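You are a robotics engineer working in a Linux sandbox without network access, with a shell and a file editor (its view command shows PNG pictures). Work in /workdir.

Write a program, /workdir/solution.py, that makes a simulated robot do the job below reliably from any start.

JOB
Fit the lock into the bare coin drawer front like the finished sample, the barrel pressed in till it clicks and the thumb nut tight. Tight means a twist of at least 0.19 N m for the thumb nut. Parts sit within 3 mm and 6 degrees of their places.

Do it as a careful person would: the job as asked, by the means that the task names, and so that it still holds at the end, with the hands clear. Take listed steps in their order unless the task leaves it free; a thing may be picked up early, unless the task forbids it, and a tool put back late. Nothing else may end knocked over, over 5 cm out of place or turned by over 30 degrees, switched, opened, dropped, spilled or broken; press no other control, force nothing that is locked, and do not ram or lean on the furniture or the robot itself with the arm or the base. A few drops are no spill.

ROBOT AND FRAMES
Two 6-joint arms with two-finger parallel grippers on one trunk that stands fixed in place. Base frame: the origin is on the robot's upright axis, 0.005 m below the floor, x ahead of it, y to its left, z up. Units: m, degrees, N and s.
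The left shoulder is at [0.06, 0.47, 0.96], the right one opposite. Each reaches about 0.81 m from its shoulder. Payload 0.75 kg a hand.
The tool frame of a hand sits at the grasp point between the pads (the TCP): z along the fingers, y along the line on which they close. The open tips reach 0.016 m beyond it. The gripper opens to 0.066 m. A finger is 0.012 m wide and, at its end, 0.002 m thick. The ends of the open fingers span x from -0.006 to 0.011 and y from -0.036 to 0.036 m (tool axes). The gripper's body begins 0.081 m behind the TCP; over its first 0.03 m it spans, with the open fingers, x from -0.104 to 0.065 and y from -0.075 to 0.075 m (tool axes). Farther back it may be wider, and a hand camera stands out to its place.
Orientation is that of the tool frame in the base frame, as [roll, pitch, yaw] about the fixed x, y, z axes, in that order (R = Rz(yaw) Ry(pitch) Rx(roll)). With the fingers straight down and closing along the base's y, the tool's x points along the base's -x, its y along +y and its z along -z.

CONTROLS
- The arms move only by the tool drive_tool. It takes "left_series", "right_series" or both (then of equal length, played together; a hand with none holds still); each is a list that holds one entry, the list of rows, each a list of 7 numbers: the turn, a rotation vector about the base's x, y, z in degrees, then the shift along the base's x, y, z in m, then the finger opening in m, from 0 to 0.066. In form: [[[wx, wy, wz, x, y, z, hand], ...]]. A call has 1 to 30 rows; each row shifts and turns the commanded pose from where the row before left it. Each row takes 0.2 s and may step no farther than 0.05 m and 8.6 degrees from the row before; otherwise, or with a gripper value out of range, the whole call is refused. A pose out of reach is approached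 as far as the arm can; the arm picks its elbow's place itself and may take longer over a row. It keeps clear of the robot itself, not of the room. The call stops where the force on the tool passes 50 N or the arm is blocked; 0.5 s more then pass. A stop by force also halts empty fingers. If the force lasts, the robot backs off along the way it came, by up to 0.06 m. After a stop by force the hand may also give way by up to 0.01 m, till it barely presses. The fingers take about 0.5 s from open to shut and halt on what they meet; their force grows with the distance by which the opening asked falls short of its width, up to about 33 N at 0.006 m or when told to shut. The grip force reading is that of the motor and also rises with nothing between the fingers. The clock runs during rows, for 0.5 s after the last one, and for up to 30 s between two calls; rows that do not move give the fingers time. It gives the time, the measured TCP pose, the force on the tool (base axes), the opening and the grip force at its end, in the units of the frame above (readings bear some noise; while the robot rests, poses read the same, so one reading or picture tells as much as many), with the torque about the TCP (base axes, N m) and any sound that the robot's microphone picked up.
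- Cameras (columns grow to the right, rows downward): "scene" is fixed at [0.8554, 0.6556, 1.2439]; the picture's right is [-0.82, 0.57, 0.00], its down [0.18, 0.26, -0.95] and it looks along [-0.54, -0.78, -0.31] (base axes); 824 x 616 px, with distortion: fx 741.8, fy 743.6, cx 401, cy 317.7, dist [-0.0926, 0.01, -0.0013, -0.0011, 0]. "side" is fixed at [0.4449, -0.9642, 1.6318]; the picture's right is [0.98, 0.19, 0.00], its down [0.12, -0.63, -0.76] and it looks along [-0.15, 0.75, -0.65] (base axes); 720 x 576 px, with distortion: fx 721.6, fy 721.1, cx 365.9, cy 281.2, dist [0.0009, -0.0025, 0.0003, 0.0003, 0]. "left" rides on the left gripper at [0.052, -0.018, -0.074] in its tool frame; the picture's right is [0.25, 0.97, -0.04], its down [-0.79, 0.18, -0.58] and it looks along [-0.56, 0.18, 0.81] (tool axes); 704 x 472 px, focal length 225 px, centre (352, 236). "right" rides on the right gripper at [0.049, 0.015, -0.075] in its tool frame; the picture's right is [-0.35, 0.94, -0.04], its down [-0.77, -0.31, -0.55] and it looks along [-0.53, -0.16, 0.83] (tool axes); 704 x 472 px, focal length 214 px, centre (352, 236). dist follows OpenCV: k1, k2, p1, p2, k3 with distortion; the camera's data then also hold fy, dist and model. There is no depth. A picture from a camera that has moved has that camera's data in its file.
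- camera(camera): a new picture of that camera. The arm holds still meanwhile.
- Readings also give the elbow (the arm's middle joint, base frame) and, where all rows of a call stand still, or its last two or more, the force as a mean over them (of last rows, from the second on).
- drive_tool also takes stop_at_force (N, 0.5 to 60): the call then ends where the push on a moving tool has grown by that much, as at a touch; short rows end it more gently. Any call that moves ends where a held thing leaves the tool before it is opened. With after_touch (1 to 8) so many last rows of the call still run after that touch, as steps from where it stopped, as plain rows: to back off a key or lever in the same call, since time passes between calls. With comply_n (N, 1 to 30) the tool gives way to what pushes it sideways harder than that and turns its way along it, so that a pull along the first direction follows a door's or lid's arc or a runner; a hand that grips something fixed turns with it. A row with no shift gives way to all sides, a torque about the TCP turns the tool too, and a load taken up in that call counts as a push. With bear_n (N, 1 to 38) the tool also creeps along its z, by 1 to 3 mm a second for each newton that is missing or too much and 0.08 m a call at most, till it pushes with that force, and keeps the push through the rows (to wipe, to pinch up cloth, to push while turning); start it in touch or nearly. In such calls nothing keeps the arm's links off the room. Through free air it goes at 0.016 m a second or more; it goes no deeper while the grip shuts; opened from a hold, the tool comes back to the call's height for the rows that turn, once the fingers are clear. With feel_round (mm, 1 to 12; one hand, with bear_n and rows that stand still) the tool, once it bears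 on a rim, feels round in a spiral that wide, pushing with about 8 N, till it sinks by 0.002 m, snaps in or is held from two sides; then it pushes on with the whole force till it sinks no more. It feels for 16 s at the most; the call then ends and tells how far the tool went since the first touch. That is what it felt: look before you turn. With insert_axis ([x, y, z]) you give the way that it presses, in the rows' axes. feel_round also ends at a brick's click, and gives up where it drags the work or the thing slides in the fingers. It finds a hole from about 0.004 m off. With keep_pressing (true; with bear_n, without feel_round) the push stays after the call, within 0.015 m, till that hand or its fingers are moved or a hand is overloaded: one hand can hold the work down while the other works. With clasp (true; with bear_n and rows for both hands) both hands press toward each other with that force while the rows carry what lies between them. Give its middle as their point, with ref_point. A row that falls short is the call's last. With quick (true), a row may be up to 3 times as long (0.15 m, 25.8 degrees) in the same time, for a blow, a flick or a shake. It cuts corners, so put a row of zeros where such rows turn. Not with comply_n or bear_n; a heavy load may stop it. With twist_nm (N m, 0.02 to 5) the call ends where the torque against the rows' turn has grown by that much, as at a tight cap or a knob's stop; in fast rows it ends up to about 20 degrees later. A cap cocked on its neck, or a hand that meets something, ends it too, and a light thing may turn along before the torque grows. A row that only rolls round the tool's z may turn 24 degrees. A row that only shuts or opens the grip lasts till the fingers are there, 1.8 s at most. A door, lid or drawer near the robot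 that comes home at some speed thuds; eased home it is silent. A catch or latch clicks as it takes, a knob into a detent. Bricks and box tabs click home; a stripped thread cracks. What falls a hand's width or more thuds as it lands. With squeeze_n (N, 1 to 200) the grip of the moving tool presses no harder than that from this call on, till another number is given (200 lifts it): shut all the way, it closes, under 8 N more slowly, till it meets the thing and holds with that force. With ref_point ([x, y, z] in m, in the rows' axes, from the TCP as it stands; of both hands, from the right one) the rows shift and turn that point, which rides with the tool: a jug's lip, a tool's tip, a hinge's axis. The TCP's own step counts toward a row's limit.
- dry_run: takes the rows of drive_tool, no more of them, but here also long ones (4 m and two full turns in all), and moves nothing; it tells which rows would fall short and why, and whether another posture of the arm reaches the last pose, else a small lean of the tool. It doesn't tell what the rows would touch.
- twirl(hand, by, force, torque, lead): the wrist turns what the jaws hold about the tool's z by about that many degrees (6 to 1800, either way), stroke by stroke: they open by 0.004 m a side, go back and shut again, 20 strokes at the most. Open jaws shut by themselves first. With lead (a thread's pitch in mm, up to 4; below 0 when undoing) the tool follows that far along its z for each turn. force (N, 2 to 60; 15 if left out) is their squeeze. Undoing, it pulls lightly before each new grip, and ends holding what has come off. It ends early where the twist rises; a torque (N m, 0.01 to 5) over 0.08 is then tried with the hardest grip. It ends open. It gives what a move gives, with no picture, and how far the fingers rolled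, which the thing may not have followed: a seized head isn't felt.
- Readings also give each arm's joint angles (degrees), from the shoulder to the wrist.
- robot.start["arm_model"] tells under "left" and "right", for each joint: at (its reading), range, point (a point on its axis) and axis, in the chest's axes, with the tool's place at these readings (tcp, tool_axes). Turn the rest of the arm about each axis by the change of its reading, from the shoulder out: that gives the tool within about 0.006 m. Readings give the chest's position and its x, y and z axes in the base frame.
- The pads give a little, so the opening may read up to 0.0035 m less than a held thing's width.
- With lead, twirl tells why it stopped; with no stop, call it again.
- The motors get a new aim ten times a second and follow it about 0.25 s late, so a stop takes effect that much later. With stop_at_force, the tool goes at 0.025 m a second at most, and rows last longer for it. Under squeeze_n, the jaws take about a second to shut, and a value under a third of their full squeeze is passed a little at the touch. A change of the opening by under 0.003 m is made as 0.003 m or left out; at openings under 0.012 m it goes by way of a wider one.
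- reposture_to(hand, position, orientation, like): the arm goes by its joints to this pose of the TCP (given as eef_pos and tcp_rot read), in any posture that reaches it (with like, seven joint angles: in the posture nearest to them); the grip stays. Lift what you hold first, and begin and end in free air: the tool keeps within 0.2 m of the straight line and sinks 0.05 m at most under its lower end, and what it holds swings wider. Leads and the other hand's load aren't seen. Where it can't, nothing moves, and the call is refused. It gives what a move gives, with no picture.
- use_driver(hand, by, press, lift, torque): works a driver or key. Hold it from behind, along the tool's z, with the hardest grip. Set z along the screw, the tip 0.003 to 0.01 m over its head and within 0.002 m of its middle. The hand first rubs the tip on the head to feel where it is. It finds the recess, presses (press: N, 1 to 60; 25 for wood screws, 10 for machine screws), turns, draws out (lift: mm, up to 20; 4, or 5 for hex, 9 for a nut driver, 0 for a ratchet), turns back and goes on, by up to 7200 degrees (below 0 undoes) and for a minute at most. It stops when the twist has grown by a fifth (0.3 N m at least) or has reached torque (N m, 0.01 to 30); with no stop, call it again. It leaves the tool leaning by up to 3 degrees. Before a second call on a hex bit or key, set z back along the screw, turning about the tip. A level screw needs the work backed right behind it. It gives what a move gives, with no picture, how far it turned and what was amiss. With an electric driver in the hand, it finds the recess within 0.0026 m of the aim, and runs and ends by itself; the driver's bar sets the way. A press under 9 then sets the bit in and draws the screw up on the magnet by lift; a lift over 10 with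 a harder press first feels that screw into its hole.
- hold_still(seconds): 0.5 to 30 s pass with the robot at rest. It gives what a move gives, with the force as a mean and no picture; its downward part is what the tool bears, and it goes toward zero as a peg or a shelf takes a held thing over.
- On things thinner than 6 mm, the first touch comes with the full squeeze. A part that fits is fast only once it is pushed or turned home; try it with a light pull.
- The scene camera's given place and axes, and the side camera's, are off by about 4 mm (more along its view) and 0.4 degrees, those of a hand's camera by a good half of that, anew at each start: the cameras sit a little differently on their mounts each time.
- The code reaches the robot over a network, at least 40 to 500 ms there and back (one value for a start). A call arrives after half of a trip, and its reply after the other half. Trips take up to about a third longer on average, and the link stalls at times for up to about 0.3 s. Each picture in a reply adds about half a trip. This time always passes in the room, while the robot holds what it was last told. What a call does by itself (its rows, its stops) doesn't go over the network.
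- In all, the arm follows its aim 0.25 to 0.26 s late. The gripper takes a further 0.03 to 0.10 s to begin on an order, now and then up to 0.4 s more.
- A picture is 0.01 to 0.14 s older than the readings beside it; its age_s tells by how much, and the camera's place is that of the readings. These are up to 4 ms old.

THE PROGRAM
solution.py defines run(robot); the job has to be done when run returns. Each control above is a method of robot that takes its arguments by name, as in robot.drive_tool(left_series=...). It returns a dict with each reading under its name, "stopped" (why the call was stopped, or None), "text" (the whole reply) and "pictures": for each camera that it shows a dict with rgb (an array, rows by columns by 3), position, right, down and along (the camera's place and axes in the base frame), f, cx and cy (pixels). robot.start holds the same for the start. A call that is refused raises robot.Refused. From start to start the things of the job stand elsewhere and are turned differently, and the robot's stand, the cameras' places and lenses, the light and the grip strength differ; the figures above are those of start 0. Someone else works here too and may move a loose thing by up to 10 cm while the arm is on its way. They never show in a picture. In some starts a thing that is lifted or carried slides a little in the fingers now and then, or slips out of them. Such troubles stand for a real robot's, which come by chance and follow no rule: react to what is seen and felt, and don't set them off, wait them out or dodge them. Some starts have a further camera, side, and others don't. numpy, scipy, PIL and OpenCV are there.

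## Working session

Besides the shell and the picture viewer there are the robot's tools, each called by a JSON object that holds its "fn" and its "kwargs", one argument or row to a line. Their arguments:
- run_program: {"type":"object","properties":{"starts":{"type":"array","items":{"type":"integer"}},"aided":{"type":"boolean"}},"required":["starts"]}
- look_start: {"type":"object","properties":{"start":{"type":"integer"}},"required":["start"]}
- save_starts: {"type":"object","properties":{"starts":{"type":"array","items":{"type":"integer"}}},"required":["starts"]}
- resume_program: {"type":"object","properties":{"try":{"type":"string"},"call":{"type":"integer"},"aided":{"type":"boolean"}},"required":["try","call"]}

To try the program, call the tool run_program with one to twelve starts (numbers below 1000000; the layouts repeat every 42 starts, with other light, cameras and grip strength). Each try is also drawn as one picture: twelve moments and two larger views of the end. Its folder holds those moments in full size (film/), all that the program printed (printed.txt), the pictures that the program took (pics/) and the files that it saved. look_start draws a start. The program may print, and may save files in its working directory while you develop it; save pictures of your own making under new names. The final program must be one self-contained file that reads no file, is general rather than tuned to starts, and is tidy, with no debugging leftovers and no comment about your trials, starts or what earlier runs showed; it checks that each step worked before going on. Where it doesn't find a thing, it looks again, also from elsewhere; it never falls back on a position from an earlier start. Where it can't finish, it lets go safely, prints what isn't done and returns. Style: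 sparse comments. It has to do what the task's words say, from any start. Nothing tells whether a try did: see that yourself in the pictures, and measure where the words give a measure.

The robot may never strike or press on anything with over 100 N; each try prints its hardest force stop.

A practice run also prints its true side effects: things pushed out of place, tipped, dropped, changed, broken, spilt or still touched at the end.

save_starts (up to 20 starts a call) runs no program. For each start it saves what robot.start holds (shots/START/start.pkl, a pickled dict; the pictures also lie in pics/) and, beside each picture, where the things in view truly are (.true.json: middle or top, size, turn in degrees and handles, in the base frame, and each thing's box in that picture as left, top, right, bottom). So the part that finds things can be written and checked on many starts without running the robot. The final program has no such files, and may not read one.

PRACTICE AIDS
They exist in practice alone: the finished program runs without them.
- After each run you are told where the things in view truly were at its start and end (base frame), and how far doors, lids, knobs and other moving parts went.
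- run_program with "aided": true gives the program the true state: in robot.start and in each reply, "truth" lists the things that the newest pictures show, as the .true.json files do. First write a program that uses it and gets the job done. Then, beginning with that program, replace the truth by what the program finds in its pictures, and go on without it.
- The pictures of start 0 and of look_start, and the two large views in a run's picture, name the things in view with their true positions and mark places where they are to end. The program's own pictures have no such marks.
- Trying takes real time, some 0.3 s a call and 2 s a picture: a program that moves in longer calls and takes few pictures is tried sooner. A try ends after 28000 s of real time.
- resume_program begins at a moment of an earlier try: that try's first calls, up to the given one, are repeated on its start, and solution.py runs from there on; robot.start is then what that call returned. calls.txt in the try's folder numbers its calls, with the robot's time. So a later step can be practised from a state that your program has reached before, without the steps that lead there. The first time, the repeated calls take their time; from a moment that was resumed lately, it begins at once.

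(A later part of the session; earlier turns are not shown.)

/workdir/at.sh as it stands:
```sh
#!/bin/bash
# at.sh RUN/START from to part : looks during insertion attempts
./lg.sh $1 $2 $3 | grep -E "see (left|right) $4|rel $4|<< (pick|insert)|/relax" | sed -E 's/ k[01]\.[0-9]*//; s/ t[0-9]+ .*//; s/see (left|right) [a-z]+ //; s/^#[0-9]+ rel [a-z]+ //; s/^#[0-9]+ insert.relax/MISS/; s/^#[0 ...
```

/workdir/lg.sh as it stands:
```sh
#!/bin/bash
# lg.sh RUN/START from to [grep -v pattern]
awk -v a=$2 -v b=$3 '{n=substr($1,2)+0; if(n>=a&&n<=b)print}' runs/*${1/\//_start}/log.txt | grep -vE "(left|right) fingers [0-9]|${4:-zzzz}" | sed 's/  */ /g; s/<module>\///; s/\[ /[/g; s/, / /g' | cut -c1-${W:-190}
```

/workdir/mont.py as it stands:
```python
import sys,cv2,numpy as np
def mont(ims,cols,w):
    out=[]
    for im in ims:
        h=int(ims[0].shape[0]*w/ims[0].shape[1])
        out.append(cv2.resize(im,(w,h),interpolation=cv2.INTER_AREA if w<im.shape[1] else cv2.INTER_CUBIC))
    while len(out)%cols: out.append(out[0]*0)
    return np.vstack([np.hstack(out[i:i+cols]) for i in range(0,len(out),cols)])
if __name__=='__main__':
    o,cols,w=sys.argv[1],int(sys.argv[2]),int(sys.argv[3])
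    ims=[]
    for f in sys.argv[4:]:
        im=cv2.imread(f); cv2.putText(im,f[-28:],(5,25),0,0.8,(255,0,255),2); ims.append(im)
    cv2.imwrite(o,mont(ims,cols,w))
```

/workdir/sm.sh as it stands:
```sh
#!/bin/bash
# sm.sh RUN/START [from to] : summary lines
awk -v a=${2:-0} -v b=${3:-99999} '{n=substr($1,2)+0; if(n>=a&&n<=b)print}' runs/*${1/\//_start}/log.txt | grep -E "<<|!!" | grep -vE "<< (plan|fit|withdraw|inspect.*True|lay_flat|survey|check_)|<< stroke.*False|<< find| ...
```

{"fn": "run_program", "kwargs": {
  "starts": [2,8,13,20,27,33],
  "aided": true
}}

```text
start 2: the program ran to its end; ended at 1389 s after 938 calls; force stops 0; side effects: none; picture: runs/026_start2/film.png
truly, at the start (base frame, m): bare coin drawer front middle [0.427, 0.211, 0.862], turned -99.0 degrees; locking bar middle [0.409, -0.046, 0.868], turned -37.0 degrees; locking bar middle [0.475, -0.017, 0.868], turned 73.0 degrees; lock cam middle [0.488, -0.152, 0.869], turned 99.0 degrees; lock barrel middle [0.482, -0.077, 0.877], turned -16.0 degrees; thumb nut middle [0.42, -0.107, 0.865], turned 11.0 degrees; green parts tray middle [0.457, -0.079, 0.861], turned -70.0 degrees; lock sample middle [0.421, 0.404, 0.88], turned -71.0 degrees; room key card middle [0.576, 0.264, 0.855], turned -16.0 degrees; laundry token middle [0.615, 0.001, 0.859], turned 100.0 degrees; laundry token middle [0.608, 0.053, 0.859], turned 106.0 degrees; laundry token middle [0.621, 0.029, 0.859], turned -114.0 degrees; dollar coin middle [0.615, 0.089, 0.859], turned 120.0 degrees; laundry token middle [0.654, -0.001, 0.859], turned -45.0 degrees; quarter coin middle [0.638, 0.061, 0.859], turned 136.0 degrees; laundry token middle [0.623, 0.121, 0.859], turned 178.0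 degrees
truly, at the end (base frame, m): bare coin drawer front middle [0.426, 0.212, 0.862], turned -112.0 degrees; locking bar middle [0.414, 0.248, 0.875], turned 69.0 degrees; locking bar middle [0.439, 0.175, 0.875], turned -112.0 degrees; lock cam middle [0.426, 0.212, 0.879], turned -112.0 degrees; lock barrel middle [0.426, 0.212, 0.877], turned 66.0 degrees; thumb nut middle [0.427, 0.213, 0.888], turned -26.0 degrees; lock sample middle [0.421, 0.405, 0.88], turned -72.0 degrees; room key card middle [0.576, 0.264, 0.855], turned -16.0 degrees; room key card middle [0.592, 0.457, 0.855], turned -66.0 degrees; green parts tray middle [0.457, -0.079, 0.861], turned -70.0 degrees; lint brush middle [0.68, 0.343, 0.871], turned 97.0 degrees
The lock is fitted and its nut is tight.

start 8: the program ran to its end; ended at 1762 s after 1644 calls; force stops 6, the hardest at 53 N; side effects: none; picture: runs/026_start8/film.png
truly, at the start (base frame, m): bare coin drawer front middle [0.478, 0.078, 0.861], turned -92.0 degrees; locking bar middle [0.426, -0.175, 0.867], turned -98.0 degrees; locking bar middle [0.492, -0.135, 0.867], turned 98.0 degrees; lock cam middle [0.499, -0.286, 0.867], turned 109.0 degrees; lock barrel middle [0.51, -0.209, 0.877], turned 103.0 degrees; thumb nut middle [0.462, -0.228, 0.863], turned -176.0 degrees; lock sample middle [0.458, 0.263, 0.881], turned -71.0 degrees; green parts tray middle [0.477, -0.21, 0.859], turned -76.0 degrees; room key card middle [0.598, 0.217, 0.853], turned -85.0 degrees; room key card middle [0.634, 0.096, 0.853], turned -71.0 degrees; laundry token middle [0.631, -0.103, 0.857], turned 108.0 degrees; laundry token middle [0.641, -0.157, 0.857], turned 102.0 degrees; laundry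 token middle [0.647, -0.128, 0.857], turned -112.0 degrees; dollar coin middle [0.638, -0.065, 0.857], turned 123.0 degrees
truly, at the end (base frame, m): bare coin drawer front middle [0.498, 0.129, 0.868], turned -119.0 degrees; locking bar middle [0.426, -0.175, 0.867], turned -98.0 degrees; locking bar middle [0.489, 0.17, 0.886], turned 61.0 degrees; lock cam middle [0.499, -0.286, 0.867], turned 109.0 degrees; lock barrel middle [0.499, 0.129, 0.884], turned -119.0 degrees; thumb nut middle [0.462, -0.228, 0.863], turned -176.0 degrees; lock sample middle [0.456, 0.269, 0.881], turned -74.0 degrees; green parts tray middle [0.477, -0.21, 0.859], turned -76.0 degrees; room key card middle [0.598, 0.217, 0.853], turned -85.0 degrees; dosing cup middle [0.668, 0.274, 0.887], turned 41.0 degrees
truly, parts that move: folding board right flap turns from 0 (shut) to 160 (open) degrees: -0 at the start, -0 to -0 on the way, -0 at the end
Stopped: no arm can bring the bar to its place. Still to do: fit the bar, fit the cam, fit the nut, tighten the nut and check the lock

start 13: the program ran to its end; ended at 1175 s after 769 calls; force stops 0; side effects: none; picture: runs/026_start13/film.png
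truly, at the start (base frame, m): bare coin drawer front middle [0.513, 0.034, 0.873], turned -93.0 degrees; locking bar middle [0.472, -0.126, 0.879], turned 95.0 degrees; locking bar middle [0.517, -0.139, 0.879], turned 72.0 degrees; lock cam middle [0.482, -0.289, 0.879], turned -103.0 degrees; lock barrel middle [0.521, -0.237, 0.888], turned 122.0 degrees; thumb nut middle [0.464, -0.209, 0.876], turned 10.0 degrees; green parts tray middle [0.483, -0.207, 0.871], turned -91.0 degrees; lock sample middle [0.486, 0.278, 0.893], turned -76.0 degrees; room key card middle [0.655, 0.156, 0.865], turned -59.0 degrees; laundry token middle [0.668, -0.012, 0.869], turned -179.0 degrees; dollar coin middle [0.663, -0.046, 0.87], turned 124.0 degrees; laundry token middle [0.668, -0.139, 0.869], turned 103.0 degrees; laundry token middle [0.657, -0.085, 0.869], turned 109.0 degrees
truly, at the end (base frame, m): bare coin drawer front middle [0.448, 0.098, 0.873], turned -105.0 degrees; locking bar middle [0.465, 0.06, 0.887], turned -105.0 degrees; locking bar middle [0.43, 0.134, 0.887], turned 75.0 degrees; lock cam middle [0.447, 0.097, 0.891], turned 75.0 degrees; lock barrel middle [0.447, 0.097, 0.889], turned 164.0 degrees; thumb nut middle [0.447, 0.097, 0.901], turned 31.0 degrees; lock sample middle [0.486, 0.278, 0.893], turned -76.0 degrees; green parts tray middle [0.483, -0.207, 0.871], turned -91.0 degrees; room key card middle [0.641, 0.295, 0.865], turned -71.0 degrees
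The lock is fitted and its nut is tight.

start 20: the program ran to its end; ended at 879 s after 740 calls; force stops 0; side effects: none; picture: runs/026_start20/film.png
truly, at the start (base frame, m): bare coin drawer front middle [0.51, -0.021, 0.863], turned -103.0 degrees; locking bar middle [0.45, -0.184, 0.869], turned -48.0 degrees; locking bar middle [0.515, -0.192, 0.869], turned 92.0 degrees; lock cam middle [0.478, -0.327, 0.869], turned 67.0 degrees; lock barrel middle [0.515, -0.276, 0.878], turned -65.0 degrees; thumb nut middle [0.452, -0.243, 0.865], turned -68.0 degrees; green parts tray middle [0.487, -0.242, 0.862], turned -94.0 degrees; lock sample middle [0.534, 0.212, 0.882], turned -89.0 degrees; laundry token middle [0.673, -0.204, 0.859], turned 95.0 degrees; laundry token middle [0.681, -0.175, 0.859], turned -119.0 degrees; laundry token middle [0.67, -0.148, 0.859], turned 101.0 degrees; laundry token middle [0.711, -0.21, 0.859], turned -50.0 degrees; quarter coin middle [0.7, -0.142, 0.859], turned 131.0 degrees; dollar coin middle [0.681, -0.109, 0.859], turned 115.0 degrees; quarter coin middle [0.739, -0.223, 0.859], turned -161.0 degrees; dollar coin middle [0.72, -0.163, 0.859], turned -87.0 degrees
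truly, at the end (base frame, m): bare coin drawer front middle [0.452, 0.068, 0.863], turned -100.0 degrees; locking bar middle [0.472, 0.032, 0.877], turned -101.0 degrees; locking bar middle [0.431, 0.103, 0.877], turned 80.0 degrees; lock cam middle [0.452, 0.067, 0.881], turned -102.0 degrees; lock barrel middle [0.451, 0.067, 0.878], turned -13.0 degrees; thumb nut middle [0.451, 0.067, 0.891], turned -74.0 degrees; green parts tray middle [0.489, -0.237, 0.862], turned -94.0 degrees; lock sample middle [0.534, 0.212, 0.882], turned -89.0 degrees
The lock is fitted and its nut is tight.

start 27: the program ran to its end; ended at 1188 s after 1063 calls; force stops 0; side effects: none; picture: runs/026_start27/film.png
truly, at the start (base frame, m): bare coin drawer front middle [0.402, 0.144, 0.874], turned -84.0 degrees; locking bar middle [0.366, -0.002, 0.88], turned -61.0 degrees; locking bar middle [0.439, -0.001, 0.88], turned 113.0 degrees; lock cam middle [0.435, -0.135, 0.881], turned 97.0 degrees; lock barrel middle [0.473, -0.066, 0.889], turned 160.0 degrees; thumb nut middle [0.386, -0.1, 0.877], turned 168.0 degrees; green parts tray middle [0.426, -0.057, 0.873], turned -85.0 degrees; lock sample middle [0.426, 0.406, 0.892], turned -95.0 degrees; room key card middle [0.559, 0.278, 0.866], turned -78.0 degrees; laundry token middle [0.607, 0.101, 0.871], turned -169.0 degrees; dollar coin middle [0.607, 0.069, 0.871], turned 134.0 degrees; laundry token middle [0.607, 0.031, 0.871], turned 119.0 degrees; quarter coin middle [0.637, 0.107, 0.871], turned 112.0 degrees; quarter coin middle [0.639, 0.077, 0.871], turned 26.0 degrees; laundry token middle [0.627, 0.011, 0.871], turned -100.0 degrees; quarter coin middle [0.635, 0.046, 0.871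], turned 149.0 degrees
truly, at the end (base frame, m): bare coin drawer front middle [0.391, 0.147, 0.874], turned -83.0 degrees; locking bar middle [0.362, 0.174, 0.887], turned 97.0 degrees; locking bar middle [0.42, 0.121, 0.887], turned -83.0 degrees; lock cam middle [0.391, 0.148, 0.891], turned 95.0 degrees; lock barrel middle [0.391, 0.147, 0.889], turned -175.0 degrees; thumb nut middle [0.391, 0.147, 0.9], turned 39.0 degrees; lock sample middle [0.426, 0.406, 0.892], turned -95.0 degrees; room key card middle [0.571, 0.421, 0.866], turned -91.0 degrees; room key card middle [0.559, 0.278, 0.866], turned -78.0 degrees; green parts tray middle [0.431, -0.058, 0.873], turned -86.0 degrees
The lock is fitted and its nut is tight.

start 33: the program ran to its end; ended at 1347 s after 1068 calls; force stops 0; side effects: none; picture: runs/026_start33/film.png
truly, at the start (base frame, m): bare coin drawer front middle [0.381, 0.107, 0.877], turned -78.0 degrees; locking bar middle [0.379, -0.063, 0.882], turned 26.0 degrees; locking bar middle [0.455, -0.07, 0.882], turned -84.0 degrees; lock cam middle [0.4, -0.197, 0.883], turned -102.0 degrees; lock barrel middle [0.451, -0.154, 0.892], turned 41.0 degrees; thumb nut middle [0.394, -0.124, 0.879], turned 101.0 degrees; green parts tray middle [0.41, -0.123, 0.875], turned -96.0 degrees; lock sample middle [0.371, 0.323, 0.896], turned -99.0 degrees; room key card middle [0.539, 0.172, 0.869], turned -96.0 degrees; room key card middle [0.53, 0.262, 0.869], turned 84.0 degrees; laundry token middle [0.571, 0.032, 0.873], turned -167.0 degrees; dollar coin middle [0.573, -0.001, 0.873], turned 136.0 degrees; laundry token middle [0.576, -0.04, 0.873], turned 121.0 degrees; quarter coin middle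 [0.6, 0.039, 0.873], turned 113.0 degrees; laundry token middle [0.597, -0.09, 0.873], turned 115.0 degrees; laundry token middle [0.595, -0.061, 0.873], turned -99.0 degrees
truly, at the end (base frame, m): bare coin drawer front middle [0.38, 0.111, 0.877], turned -82.0 degrees; locking bar middle [0.35, 0.138, 0.89], turned 98.0 degrees; locking bar middle [0.411, 0.084, 0.89], turned -82.0 degrees; lock cam middle [0.381, 0.111, 0.894], turned 97.0 degrees; lock barrel middle [0.38, 0.111, 0.892], turned 95.0 degrees; thumb nut middle [0.38, 0.111, 0.904], turned 25.0 degrees; lock sample middle [0.371, 0.323, 0.896], turned -99.0 degrees; room key card middle [0.53, 0.262, 0.869], turned 84.0 degrees; green parts tray middle [0.41, -0.123, 0.875], turned -96.0 degrees; room key card middle [0.539, 0.172, 0.869], turned -96.0 degrees
The lock is fitted and its nut is tight.
```

```bash
cd /workdir; ./sm.sh 026/8
```

```text
#31 draw_near [439.4 87.3] -16 #46 pick R barrel #58 down R barrel #81 pick L barrel #265 press_home/press !! stopped in row 2 (left hand): the force on the tool passed its limit at 50 N (the rea #320 insert L barrel False [439.7 97.2 870.1] 88 PROP3 #328 down L barrel #334 inspect barrel False [510.3 107.6 851.4] 69 #341 inspect barrel False [527.7 129.2 851.4] 73 #348 inspect barrel False [520.6 139.1 851.0] 66 #363 inspect barrel False [522.5 112.9 850.7] 55 #368 search barrel [514.3 136.3 850.7] 68 TRUE 515,135,868 y158 t2 #377 inspect front False [514.7 117.5 850.9] 67 #385 search front [448.6 276.0 850.9] 21 TRUE 516,135,852 y-112 t6 #391 inspect front False [449.0 275.3 851.0] 21 #395 inspect front False [461.9 226.0 850.9] 16 #422 inspect front False [462.0 225.7 850.9] 16 #426 search front [519.7 126.6 851.1] 66 TRUE 516,135,852 y-112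 t6 #432 draw_near [520.1 125.7] 20 #437 draw_near [520.6 124.8] 21 #442 draw_near [521.0 123.9] 21 #445 pick L barrel False #449 search barrel [520.4 124.2 863.2] 68 PROP4 TRUE 515,135,868 y158 t2 #471 pick L barrel #481 down L barrel #486 inspect barrel False [448.5 132.4 853.2] 44 #491 inspect barrel False [544.5 225.4 853.4] -162 TIPPED1 #496 inspect barrel False [449.3 134.5 853.2] -135 #503 inspect barrel False [454.5 130.8 853.1] -139 #523 search barrel [449.0 135.4 852.7] -134 TRUE 443,143,852 y134 t0 #541 pick L barrel #603 press_home/press !! stopped in row 2 (left hand): the force on the tool passed its limit at 53 N (the rea #726 press_home/press !! stopped in row 2 (left hand): the force on the tool passed its limit at 50 N (the rea #728 insert L barrel False [518.2 131.5 876.5] -115 PROP3 #745 down L barrel #751 search barrel [449.1 143.6 852.2] -3 TRUE 435,150,852 y-96 t0 #768 rise/move !! SLIP #769 pick L barrel False #773 inspect barrel False [440.9 139.7 851.0] 0 #778 inspect barrel False [430.5 142.2 851.2] -2 #783 inspect barrel False [443.9 139.8 851.1] -1 #792 inspect barrel False [437.9 139.5 850.8] 1 #797 inspect barrel False [447.2 141.3 851.0] 1 #811 inspect barrel False [430.7 142.3 850.9] -2 #816 search barrel [441.2 142.6 850.6] 1 TRUE 427,146,852 y-92 t0 #839 pick L barrel #840 travel/move !! SLIP #841 insert L barrel False [485.5 133.3 850.5] 0 #845 search barrel [403.8 138.4 850.5] -162 TIPPED1 TRUE 379,142,852 y-75 t90 #864 pick L barrel #874 down L barrel #879 search barrel [411.1 120.6 849.6] -112 TIPPED1 TRUE 390,117,852 y-27 t90 #896 rise/move !! SLIP #897 pick L barrel False #901 search barrel [419.9 146.3 850.8] -26 TRUE 406,151,852 y-29 t0 #910 inspect front False [505.4 118.0 850.7] 59 #932 inspect front False [516.7 129.4 850.8]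 62 #939 search front [514.5 128.3 850.8] 62 TRUE 505,132,852 y-119 t7 #960 pick L barrel #989 press_home/press !! stopped in row 2 (left hand): the force on the tool passed its limit at 51 N (the rea #1075 press_home/press !! stopped in row 2 (left hand): the force on the tool passed its limit at 52 N (the re #1104 insert L barrel False [515.9 129.9 877.1] 63 PROP2 #1115 down L barrel #1120 search barrel [431.1 133.3 850.1] 43 TRUE 421,138,852 y40 t0 #1141 pick L barrel #1250 press_home/press !! stopped in row 2 (left hand): the force on the tool passed its limit at 50 N (the re #1333 insert L barrel False [520.4 123.5 875.9] 155 PROP3 #1344 down L barrel #1349 search barrel [440.6 144.8 848.7] 66 TRUE 425,155,852 y63 t0 #1372 rise/move !! SLIP #1373 pick L barrel False #1377 search barrel [429.9 140.9 848.5] -19 TRUE 414,149,852 y68 t0 #1395 rise/move !! SLIP #1396 pick L barrel False #1400 search barrel [412.0 152.2 848.4] 167 TIPPED1 TRUE 383,162,852 y73 t90 #1420 pick L barrel #1430 down L barrel #1435 search barrel [423.2 130.7 848.2] 136 TIPPED1 TRUE 399,144,852 y41 t90 #1451 pick L barrel #1459 down L barrel #1463 search barrel [430.0 131.7 849.2] -133 TIPPED1 TRUE 409,130,852 y133 t90 #1487 rise/move !! SLIP #1488 pick L barrel False #1492 search barrel [434.4 154.4 849.4] 22 TRUE 421,160,852 y18 t0 #1510 pick L barrel #1552 insert L barrel [-1.0 1.4 6.7 -2.9 -2.6 -180.0] #1568 pick R bar #1578 down R bar #1597 pick L bar #1642 insert L bar [32.8 27.3 12.3 1.6 -1.4 -0.3] 
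```

View /workdir/runs/026_start8/film.png

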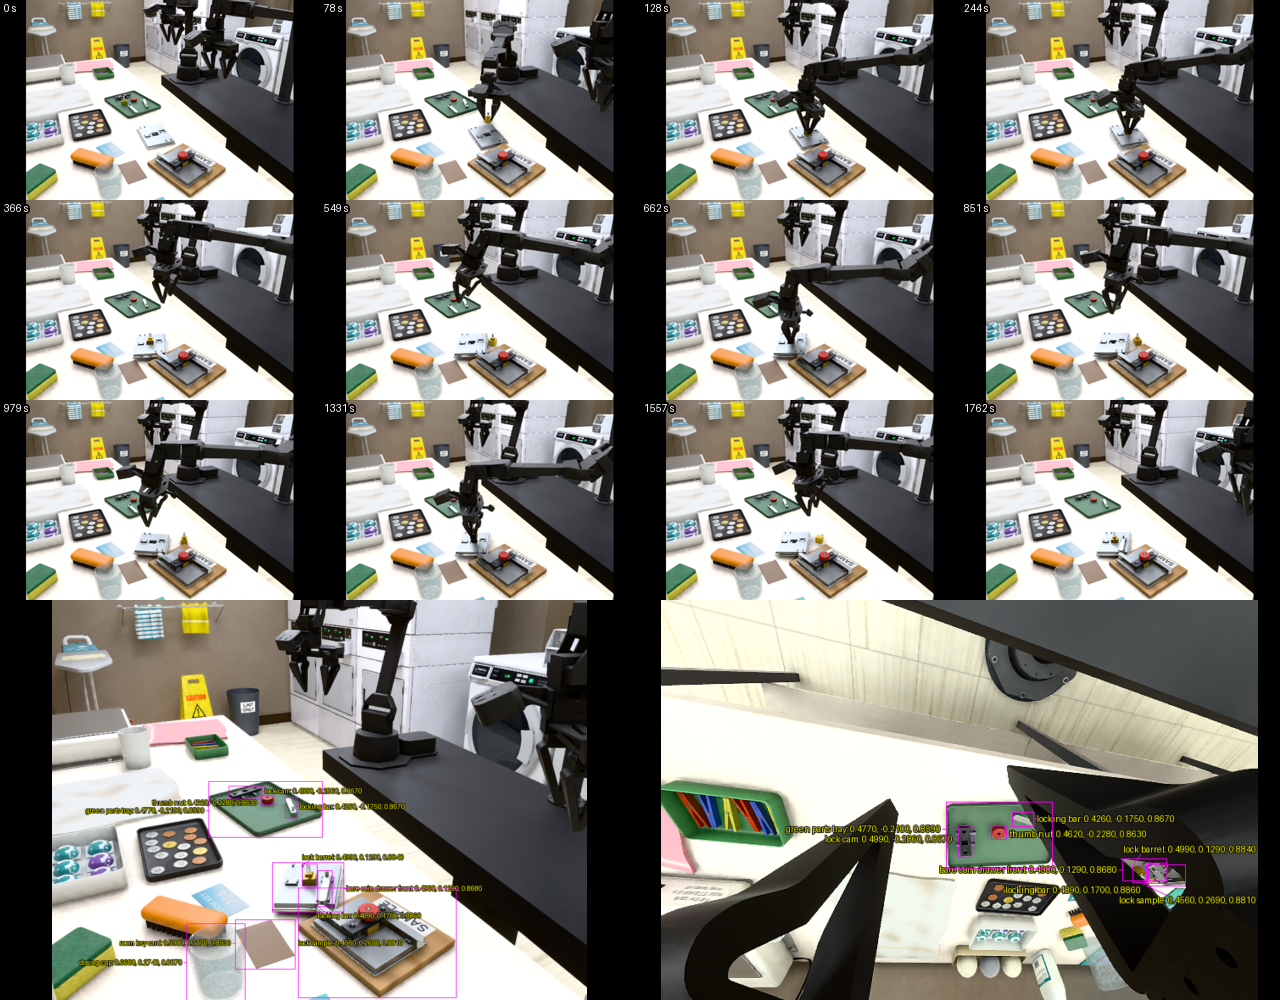

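```bash
cd /workdir && ./at.sh 026/8 81 330 barrel; W=150 ./lg.sh 026/8 100 140 "see" | cut -c1-140
```

```text
#81 << pick True #83 0.50/0.50 d [-0.4 -0.1 -0.0] [0.5 -0.4 0.4] [-3.1 3.3 66.5 -0.2 -1.6 -0.7] #92 0.45/0.45 [-1.2 -3.0 18.4 -0.2 -0.0 0.2] #101 0.42/0.40 [0.3 -1.1 8.8 0.0 0.2 -0.1] #109 0.39/0.39 [0.2 -1.2 6.5 -0.3 0.2 -0.1] MISS #133 0.37/0.37 [0.3 -0.5 18.5 -0.2 0.2 -0.1] #159 0.40/0.40 [0.2 -1.2 5.8 -0.3 0.2 0.4] MISS #179 0.37/0.39 [-0.2 0.6 16.1 -0.0 -0.1 -0.1] #204 0.38/0.38 [0.2 -1.2 5.5 -0.2 0.1 1.2] MISS #226 0.35/0.38 [0.0 1.4 13.6 0.1 -0.2 -0.0] #254 0.37/0.38 [0.2 -1.2 4.7 -0.6 0.4 2.1] MISS #276 0.36/0.37 [0.1 2.3 14.7 0.3 -0.3 -0.2] #280 0.36/0.37 [0.7 0.4 17.1 0.2 -0.2 -0.0] #306 0.39/0.41 [0.2 -1.0 5.7 0.1 0.4 2.1] MISS #320 << insert False #323 0.39/0.36 LETGO 
#100 guide/nudge t126 [443.9 92.0 884.7] lag [-1.8 -5.0 4.4] F [1.8 -0.2 -1.0] M -0.06 w19.5 g32
#101 rel barrel [0.3 -1.1 8.8 0.0 0.2 -0.1]
#102 guide/nudge t127 [443.8 92.0 884.8] lag [-2.5 -5.3 4.3] F [2.9 -0.4 -2.2] M -0.07 w19.5 g33
#103 guide/nudge t128 [442.3 92.4 886.0] lag [-1.7 -5.9 3.1] F [-5.9 8.1 -3.3] M -0.02 w19.5 g33
#104 guide/nudge t128 [442.7 91.9 886.3] lag [-1.7 -6.0 2.8] F [5.1 -3.8 2.2] M 0.01 w19.5 g33
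#105 guide/nudge t129 [443.3 91.0 884.7] lag [-2.2 -5.3 1.4] F [5.5 -4.8 4.5] M 0.02 w19.5 g33
#106 guide/nudge t130 [443.3 91.1 883.4] lag [-2.5 -5.1 -0.3] F [-3.7 6.1 -3.9] M -0.03 w19.5 g33
#107 guide/nudge t131 [443.3 91.1 883.4] lag [-2.8 -4.8 -3.3] F [2.0 -1.7 2.0] M 0.09 w19.5 g33
#108 guide/nudge t132 [443.1 91.2 882.7] lag [-2.9 -4.6 -5.6] F [1.6 -0.2 8.3] M 0.0 w19.5 g33
#109 rel barrel [0.2 -1.2 6.5 -0.3 0.2 -0.1]
#110 press_home/press t133 [443.1 91.2 882.6] lag [-5.1 -4.1 -10.1] F [6.0 -5.0 10.3] M 0.03 w19.5 g33
#111 press_home/press t134 [443.1 91.4 882.4] lag [-7.4 -3.7 -14.5] F [0.7 1.4 9.6] M 0.01 w19.5 g33
#112 press_home/press t135 [443.4 91.6 880.4] lag [-10.0 -3.2 -17.1] F [-1.1 3.6 10.1] M 0.0 w19.5 g33
#113 press_home/press t136 [443.5 91.6 880.3] lag [-12.2 -2.5 -21.5] F [1.1 4.4 14.2] M -0.05 w19.5 g33
#114 press_home/press t137 [443.6 91.7 880.2] lag [-14.5 -1.8 -25.9] F [1.4 1.3 17.0] M -0.08 w19.5 g33
#115 press_home/press t138 [443.7 91.8 880.2] lag [-16.9 -1.0 -30.3] F [7.1 -3.2 21.1] M -0.05 w19.5 g33
#116 press_home/press t139 [443.7 91.9 880.1] lag [-19.0 -0.2 -34.6] F [2.7 2.9 21.5] M -0.15 w19.5 g33
#117 press_home/press t140 [443.7 92.0 880.1] lag [-21.2 0.7 -39.0] F [5.9 0.0 25.8] M -0.1 w19.5 g33
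#118 press_home/press t141 [443.7 92.4 880.2] lag [-23.4 1.3 -43.4] F [10.6 -6.6 32.2] M -0.04 w19.5 g33
#119 press_home/press t142 [443.7 92.4 880.2] lag [-25.6 2.4 -47.7] F [16.5 -12.0 36.6] M -0.1 w19.5 g33
#120 press_home/press t143 [443.4 92.7 880.1] lag [-27.5 3.2 -51.9] F [3.2 1.6 33.8] M -0.14 w19.5 g33
#121 press_home/press t144 [443.4 92.7 880.1] lag [-29.7 4.4 -56.1] F [10.8 -4.3 36.9] M -0.16 w19.5 g33
#122 press_home/press t145 [443.5 92.9 880.0] lag [-31.9 5.4 -60.2] F [13.9 -7.8 43.4] M -0.12 w19.5 g34
#123 insert/relax t147 [442.9 92.6 880.5] lag [0.6 0.3 0.5] F [1.5 -1.2 2.1] M -0.01 w19.5 g33
#124 rise/move t148 [436.1 96.5 885.2] lag [7.0 -3.9 27.2] F [1.6 -2.6 -15.1] M 0.02 w19.5 g33
#125 guide/nudge t149 [444.9 95.3 895.2] lag [2.9 -6.6 17.2] F [-5.0 5.6 -11.5] M -0.04 w19.5 g33
#126 guide/nudge t150 [441.1 91.1 895.6] lag [4.2 -5.9 16.9] F [-5.4 5.5 -11.9] M -0.04 w19.5 g33
#127 guide/nudge t150 [440.9 90.8 895.6] lag [5.0 -5.4 15.0] F [-3.9 3.9 -10.6] M 0.02 w19.5 g33
#128 guide/nudge t151 [441.5 90.0 895.7] lag [5.1 -4.1 13.1] F [0.2 -0.8 -8.0] M 0.02 w19.5 g33
#129 guide/nudge t152 [441.9 89.5 895.8] lag [5.2 -2.8 11.1] F [1.3 -2.3 -7.1] M 0.05 w19.5 g33
#130 guide/nudge t153 [442.3 89.2 895.7] lag [5.0 -1.4 11.2] F [5.7 -6.5 -7.1] M 0.04 w19.5 g33
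#131 guide/nudge t154 [443.1 91.2 894.8] lag [4.1 -2.0 12.1] F [5.3 -6.7 -7.8] M 0.06 w19.5 g33
#132 guide/nudge t154 [443.1 91.3 894.7] lag [3.5 -2.2 10.7] F [2.1 -3.2 -7.8] M 0.01 w19.5 g33
#133 rel barrel [0.3 -0.5 18.5 -0.2 0.2 -0.1]
#134 guide/nudge t155 [442.9 91.5 894.4] lag [3.0 -2.5 11.0] F [5.8 -6.4 -6.9] M 0.0 w19.5 g33
#135 guide/nudge t156 [441.4 92.9 894.2] lag [4.1 -4.2 11.2] F [-5.7 6.3 -10.1] M -0.06 w19.5 g33
#136 guide/nudge t157 [441.7 93.0 894.4] lag [4.3 -5.5 11.0] F [-1.4 2.1 -8.0] M -0.04 w19.5 g33
#137 guide/nudge t158 [442.1 92.2 894.4] lag [4.3 -6.0 11.0] F [-6.5 7.2 -8.4] M 0.02 w19.5 g33
#138 guide/nudge t159 [442.7 91.4 895.7] lag [3.6 -5.6 9.7] F [-7.9 8.4 -8.9] M 0.01 w19.5 g32
#139 guide/nudge t159 [444.2 89.5 895.3] lag [1.8 -3.9 7.1] F [3.3 -3.5 -5.1] M 0.05 w19.5 g32
#140 guide/nudge t160 [443.3 89.8 894.9] lag [1.3 -3.1 7.5] F [2.3 -2.6 -6.7] M -0.02 w19.5 g33
```

```bash
cd /workdir && W=150 ./lg.sh 026/8 292 335 "see" | cut -c1-140
```

```text
#292 guide/nudge t286 [440.8 88.5 884.2] lag [0.1 -1.9 8.6] F [1.5 -0.8 -7.1] M -0.04 w19.5 g34
#293 guide/nudge t287 [439.4 90.2 884.1] lag [0.9 -2.7 8.7] F [-2.3 3.6 -7.9] M -0.07 w19.5 g34
#294 guide/nudge t288 [439.0 90.0 884.1] lag [1.8 -2.7 8.7] F [-4.8 5.7 -8.8] M -0.08 w19.5 g33
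#295 guide/nudge t289 [439.1 89.9 884.1] lag [2.5 -2.6 8.7] F [-5.2 5.7 -7.2] M -0.03 w19.5 g32
#296 guide/nudge t289 [439.1 89.9 884.1] lag [3.2 -2.6 8.7] F [-5.0 6.2 -8.3] M 0.0 w19.5 g33
#297 guide/nudge t290 [439.4 89.6 884.3] lag [3.6 -2.3 8.5] F [-10.0 10.2 -9.2] M 0.0 w19.5 g33
#298 guide/nudge t291 [439.4 89.6 884.3] lag [4.1 -2.1 8.5] F [-10.0 10.2 -9.8] M 0.0 w19.5 g33
#299 guide/nudge t292 [439.8 89.5 884.4] lag [4.2 -1.8 5.4] F [-5.5 6.2 -6.3] M 0.03 w19.5 g34
#300 guide/nudge t292 [442.1 88.5 884.1] lag [2.1 -0.5 2.7] F [0.4 -1.0 -5.1] M 0.07 w19.5 g33
#301 guide/nudge t293 [441.5 89.1 883.2] lag [1.3 -0.3 3.6] F [-1.5 1.9 -6.4] M 0.01 w19.5 g33
#302 guide/nudge t294 [440.9 89.9 881.6] lag [0.9 -0.6 2.2] F [-5.6 5.4 -5.1] M 0.0 w19.5 g33
#303 guide/nudge t295 [440.9 89.9 881.6] lag [0.3 -0.6 -0.8] F [-0.4 0.0 -1.2] M -0.02 w19.5 g33
#304 guide/nudge t296 [440.9 89.9 881.6] lag [-0.3 -0.7 -3.8] F [-6.0 7.1 0.8] M 0.02 w19.5 g33
#305 guide/nudge t296 [441.1 89.9 881.5] lag [-1.1 -0.7 -6.7] F [2.5 -1.8 8.8] M 0.08 w19.5 g33
#306 rel barrel [0.2 -1.0 5.7 0.1 0.4 2.1]
#307 press_home/press t298 [440.8 90.1 880.9] lag [-3.0 -0.3 -10.7] F [-1.9 3.1 8.5] M 0.0 w19.5 g33
#308 press_home/press t298 [440.8 90.1 880.6] lag [-5.2 0.4 -15.0] F [-3.5 3.3 9.1] M -0.02 w19.5 g33
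#309 press_home/press t300 [440.8 90.1 880.5] lag [-7.5 1.2 -19.5] F [-0.3 1.0 14.8] M 0.03 w19.5 g34
#310 press_home/press t300 [440.9 90.3 880.4] lag [-9.8 1.7 -23.9] F [-2.5 5.2 16.0] M -0.02 w19.5 g33
#311 press_home/press t301 [441.1 90.4 880.3] lag [-12.3 2.5 -28.3] F [6.6 -4.1 22.3] M -0.06 w19.5 g33
#312 press_home/press t302 [441.1 90.4 880.3] lag [-14.5 3.4 -32.7] F [2.3 1.3 21.4] M -0.11 w19.5 g33
#313 press_home/press t303 [441.2 90.6 880.2] lag [-16.8 4.2 -37.1] F [2.4 1.8 25.4] M -0.11 w19.5 g33
#314 press_home/press t304 [441.3 90.7 880.2] lag [-19.2 5.1 -41.4] F [10.1 -6.3 30.5] M -0.08 w19.5 g34
#315 press_home/press t305 [441.4 90.8 880.1] lag [-21.5 6.1 -45.7] F [6.3 -4.1 33.2] M -0.06 w19.5 g34
#316 press_home/press t306 [441.4 90.8 880.1] lag [-23.7 7.2 -50.0] F [8.1 -5.4 37.1] M -0.1 w19.5 g33
#317 press_home/press t307 [441.5 90.9 880.1] lag [-26.0 8.3 -54.2] F [4.9 -0.9 37.6] M -0.13 w19.5 g33
#318 press_home/press t308 [441.4 91.1 880.1] lag [-28.1 9.3 -58.4] F [9.6 -5.4 42.2] M -0.14 w19.1 g34
#319 insert/relax t310 [441.1 90.9 880.5] lag [0.3 0.2 0.6] F [-5.2 4.1 -1.3] M -0.01 w19.5 g33
#320 rise/move t312 [438.3 93.8 893.9] lag [3.0 -2.9 18.4] F [-5.5 5.5 -11.4] M 0.0 w19.5 g33
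#320 << insert left barrel False [439.7 97.2 870.1] 88 PROP3 cpu 4.9
#320 >> set_down left barrel
#321 rise/move t313 [437.4 94.7 936.0] lag [1.4 -1.0 17.3] F [-4.6 5.2 -12.4] M -0.02 w19.5 g33
#322 travel/move t315 [515.7 131.1 939.3] lag [0.7 -1.4 9.0] F [-15.9 12.3 -12.3] M 0.02 w19.5 g32
#324 guide/nudge t319 [518.3 129.0 890.7] lag [-1.8 0.5 -6.5] F [5.9 -4.6 11.1] M 0.0 w19.5 g33
#325 let_go/relax t320 [518.4 129.1 890.6] lag [-0.1 -0.1 1.1] F [0.2 0.0 5.5] M 0.01 w19.5 g33
#326 let_go/grip t321 [517.2 127.1 890.8] lag [1.1 1.9 0.9] F [-1.8 2.0 0.8] M -0.02 w25.4 g0
#327 rise/move t323 [517.1 125.5 922.8] lag [0.5 1.6 11.0] F [-1.7 1.5 -3.9] M 0.0 w25.4 g0
#328 rise/move t324 [519.0 123.3 972.7] lag [-1.5 2.0 -1.9] F [-13.7 10.5 -5.3] M -0.03 w60.4 g0
#328 << set_down left barrel [520.3 131.6 851.3] 68 cpu 0.2
#328 >> search barrel
#329 travel/move t326 [521.7 141.3 971.8] lag [-1.5 2.7 11.0] F [12.4 -9.7 1.0] M 0.03 w60.4 g0
#330 >> find barrel
#330 << find barrel False [520.3 131.6 851.3] 68 cpu 0.8
#332 >> find barrel
#332 << find barrel True [510.3 107.6 851.4] 69 cpu 1.6
#332 >> inspect barrel
#333 travel/move t330 [526.6 112.2 927.8] lag [-0.1 -6.0 -1.8] F [-9.8 7.4 -1.0] M 0.01 w60.4 g0
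#334 >> find barrel
#334 << find barrel False [510.3 107.6 851.4] 69 cpu 0.6
#334 << inspect barrel False [510.3 107.6 851.4] 69 cpu 0.8
#335 rise/move t332 [527.2 111.6 949.3] lag [-0.4 0.6 4.2] F [-7.1 6.0 -3.2] M -0.01 w60.4 g0
```

```bash
cd /workdir && for s in 8 2 13 20 27 33; do echo == $s; grep -n "heard" runs/026_start$s/log.txt | sed -E 's/ +/ /g; s/lag.*F/F/' | cut -c1-170 | head -8; done; W=150 ./lg.sh 026/8 90 100 "see" | cut -c1-160
```

```text
== 8
2108:#1547 press_home/press t1648 [501.9 122.2 890.0] F [10.1 -5.9 14.5] M 0.02 w19.5 g33 !! None ['heard: snap']
== 2
151:#96 press_home/press t146 [425.2 207.1 882.5] F [ 3.9 -2.6 25.8] M -0.06 w17.5 g32 !! None ['heard: snap']
== 13
166:#119 press_home/press t184 [447.8 90.9 896.8] F [ 7.5 -5.3 16.1] M 0.01 w18.9 g33 !! None ['heard: snap']
== 20
160:#115 press_home/press t145 [464.4 52.8 887.2] F [ 4.0 -2.1 8.6] M -0.05 w18.7 g33 !! None ['heard: snap']
== 27
128:#83 press_home/press t106 [404.0 148.4 896.5] F [ 9.5 -6.3 24.1] M -0.03 w17.7 g33 !! None ['heard: snap']
== 33
149:#104 press_home/press t134 [380.0 104.9 895.8] F [ 6.4 -7.4 17.5] M 0.05 w18.7 g33 !! None ['heard: snap']
#90 guide/nudge t118 [444.6 89.6 894.7] lag [2.8 -0.6 -5.0] F [-5.1 4.8 1.6] M 0.05 w19.5 g33
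#91 guide/nudge t119 [446.7 89.7 894.4] lag [0.2 -0.3 -5.3] F [-1.0 1.8 2.1] M 0.04 w19.5 g33
#92 rel barrel [-1.2 -3.0 18.4 -0.2 -0.0 0.2]
#93 guide/nudge t120 [445.1 91.2 890.4] lag [-0.3 -0.9 -1.3] F [3.3 -4.3 0.8] M 0.01 w19.5 g33
#94 guide/nudge t121 [444.5 91.5 889.3] lag [-0.6 -1.4 -0.2] F [5.2 -5.3 1.7] M 0.05 w19.5 g33
#95 guide/nudge t122 [444.0 91.7 886.1] lag [-0.7 -1.9 3.0] F [9.5 -9.9 1.9] M 0.02 w19.5 g33
#96 guide/nudge t122 [444.0 91.7 886.0] lag [-0.9 -2.4 3.1] F [8.9 -9.1 1.8] M 0.02 w19.5 g33
#97 guide/nudge t123 [444.0 91.7 886.0] lag [-1.2 -2.9 3.1] F [9.0 -9.1 1.0] M 0.0 w19.5 g33
#98 guide/nudge t124 [444.0 91.7 886.0] lag [-1.4 -3.4 3.1] F [5.1 -4.4 -0.9] M -0.02 w19.5 g33
#99 guide/nudge t125 [443.9 92.0 884.7] lag [-1.5 -4.3 4.4] F [5.2 -4.2 -0.1] M -0.04 w19.5 g34
#100 guide/nudge t126 [443.9 92.0 884.7] lag [-1.8 -5.0 4.4] F [1.8 -0.2 -1.0] M -0.06 w19.5 g32
```

```bash
cd /workdir && ./lg.sh 026/8 83 330 | grep -E "see left front" | cut -c1-100; python ov.py 026/8 101 109 133 179 276 323 2>&1 | tail -3
```

```text
#83 see left front 0.49/0.49 d [-0.5 0.3 0.0] [-0.1 -1.8 1.7] k1.032
#92 see left front 0.52/0.52 d [-0.3 0.1 0.1] [0.9 0.0 0.4] k1.032
#101 see left front 0.50/0.50 d [-0.1 0.1 0.1] [0.7 0.8 0.3] k1.032
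#109 see left front 0.50/0.50 d [-0.1 0.2 0.2] [-0.6 0.7 0.4] k1.032
#133 see left front 0.17/0.18 --
#159 see left front 0.49/0.49 d [-0.1 0.1 -0.4] [-0.3 0.2 0.2] k1.032
#179 see left front 0.21/0.22 --
#204 see left front 0.48/0.49 d [-0.1 0.1 -1.1] [-0.1 1.0 -0.1] k1.032
#226 see left front 0.20/0.32 --
#254 see left front 0.48/0.52 d [-0.1 0.1 -2.0] [-1.5 1.3 0.1] k1.032
#276 see left front 0.16/0.27 --
#280 see left front 0.16/0.19 --
#306 see left front 0.49/0.52 d [-0.3 -0.1 -2.1] [0.1 0.3 -0.2] k1.032
```

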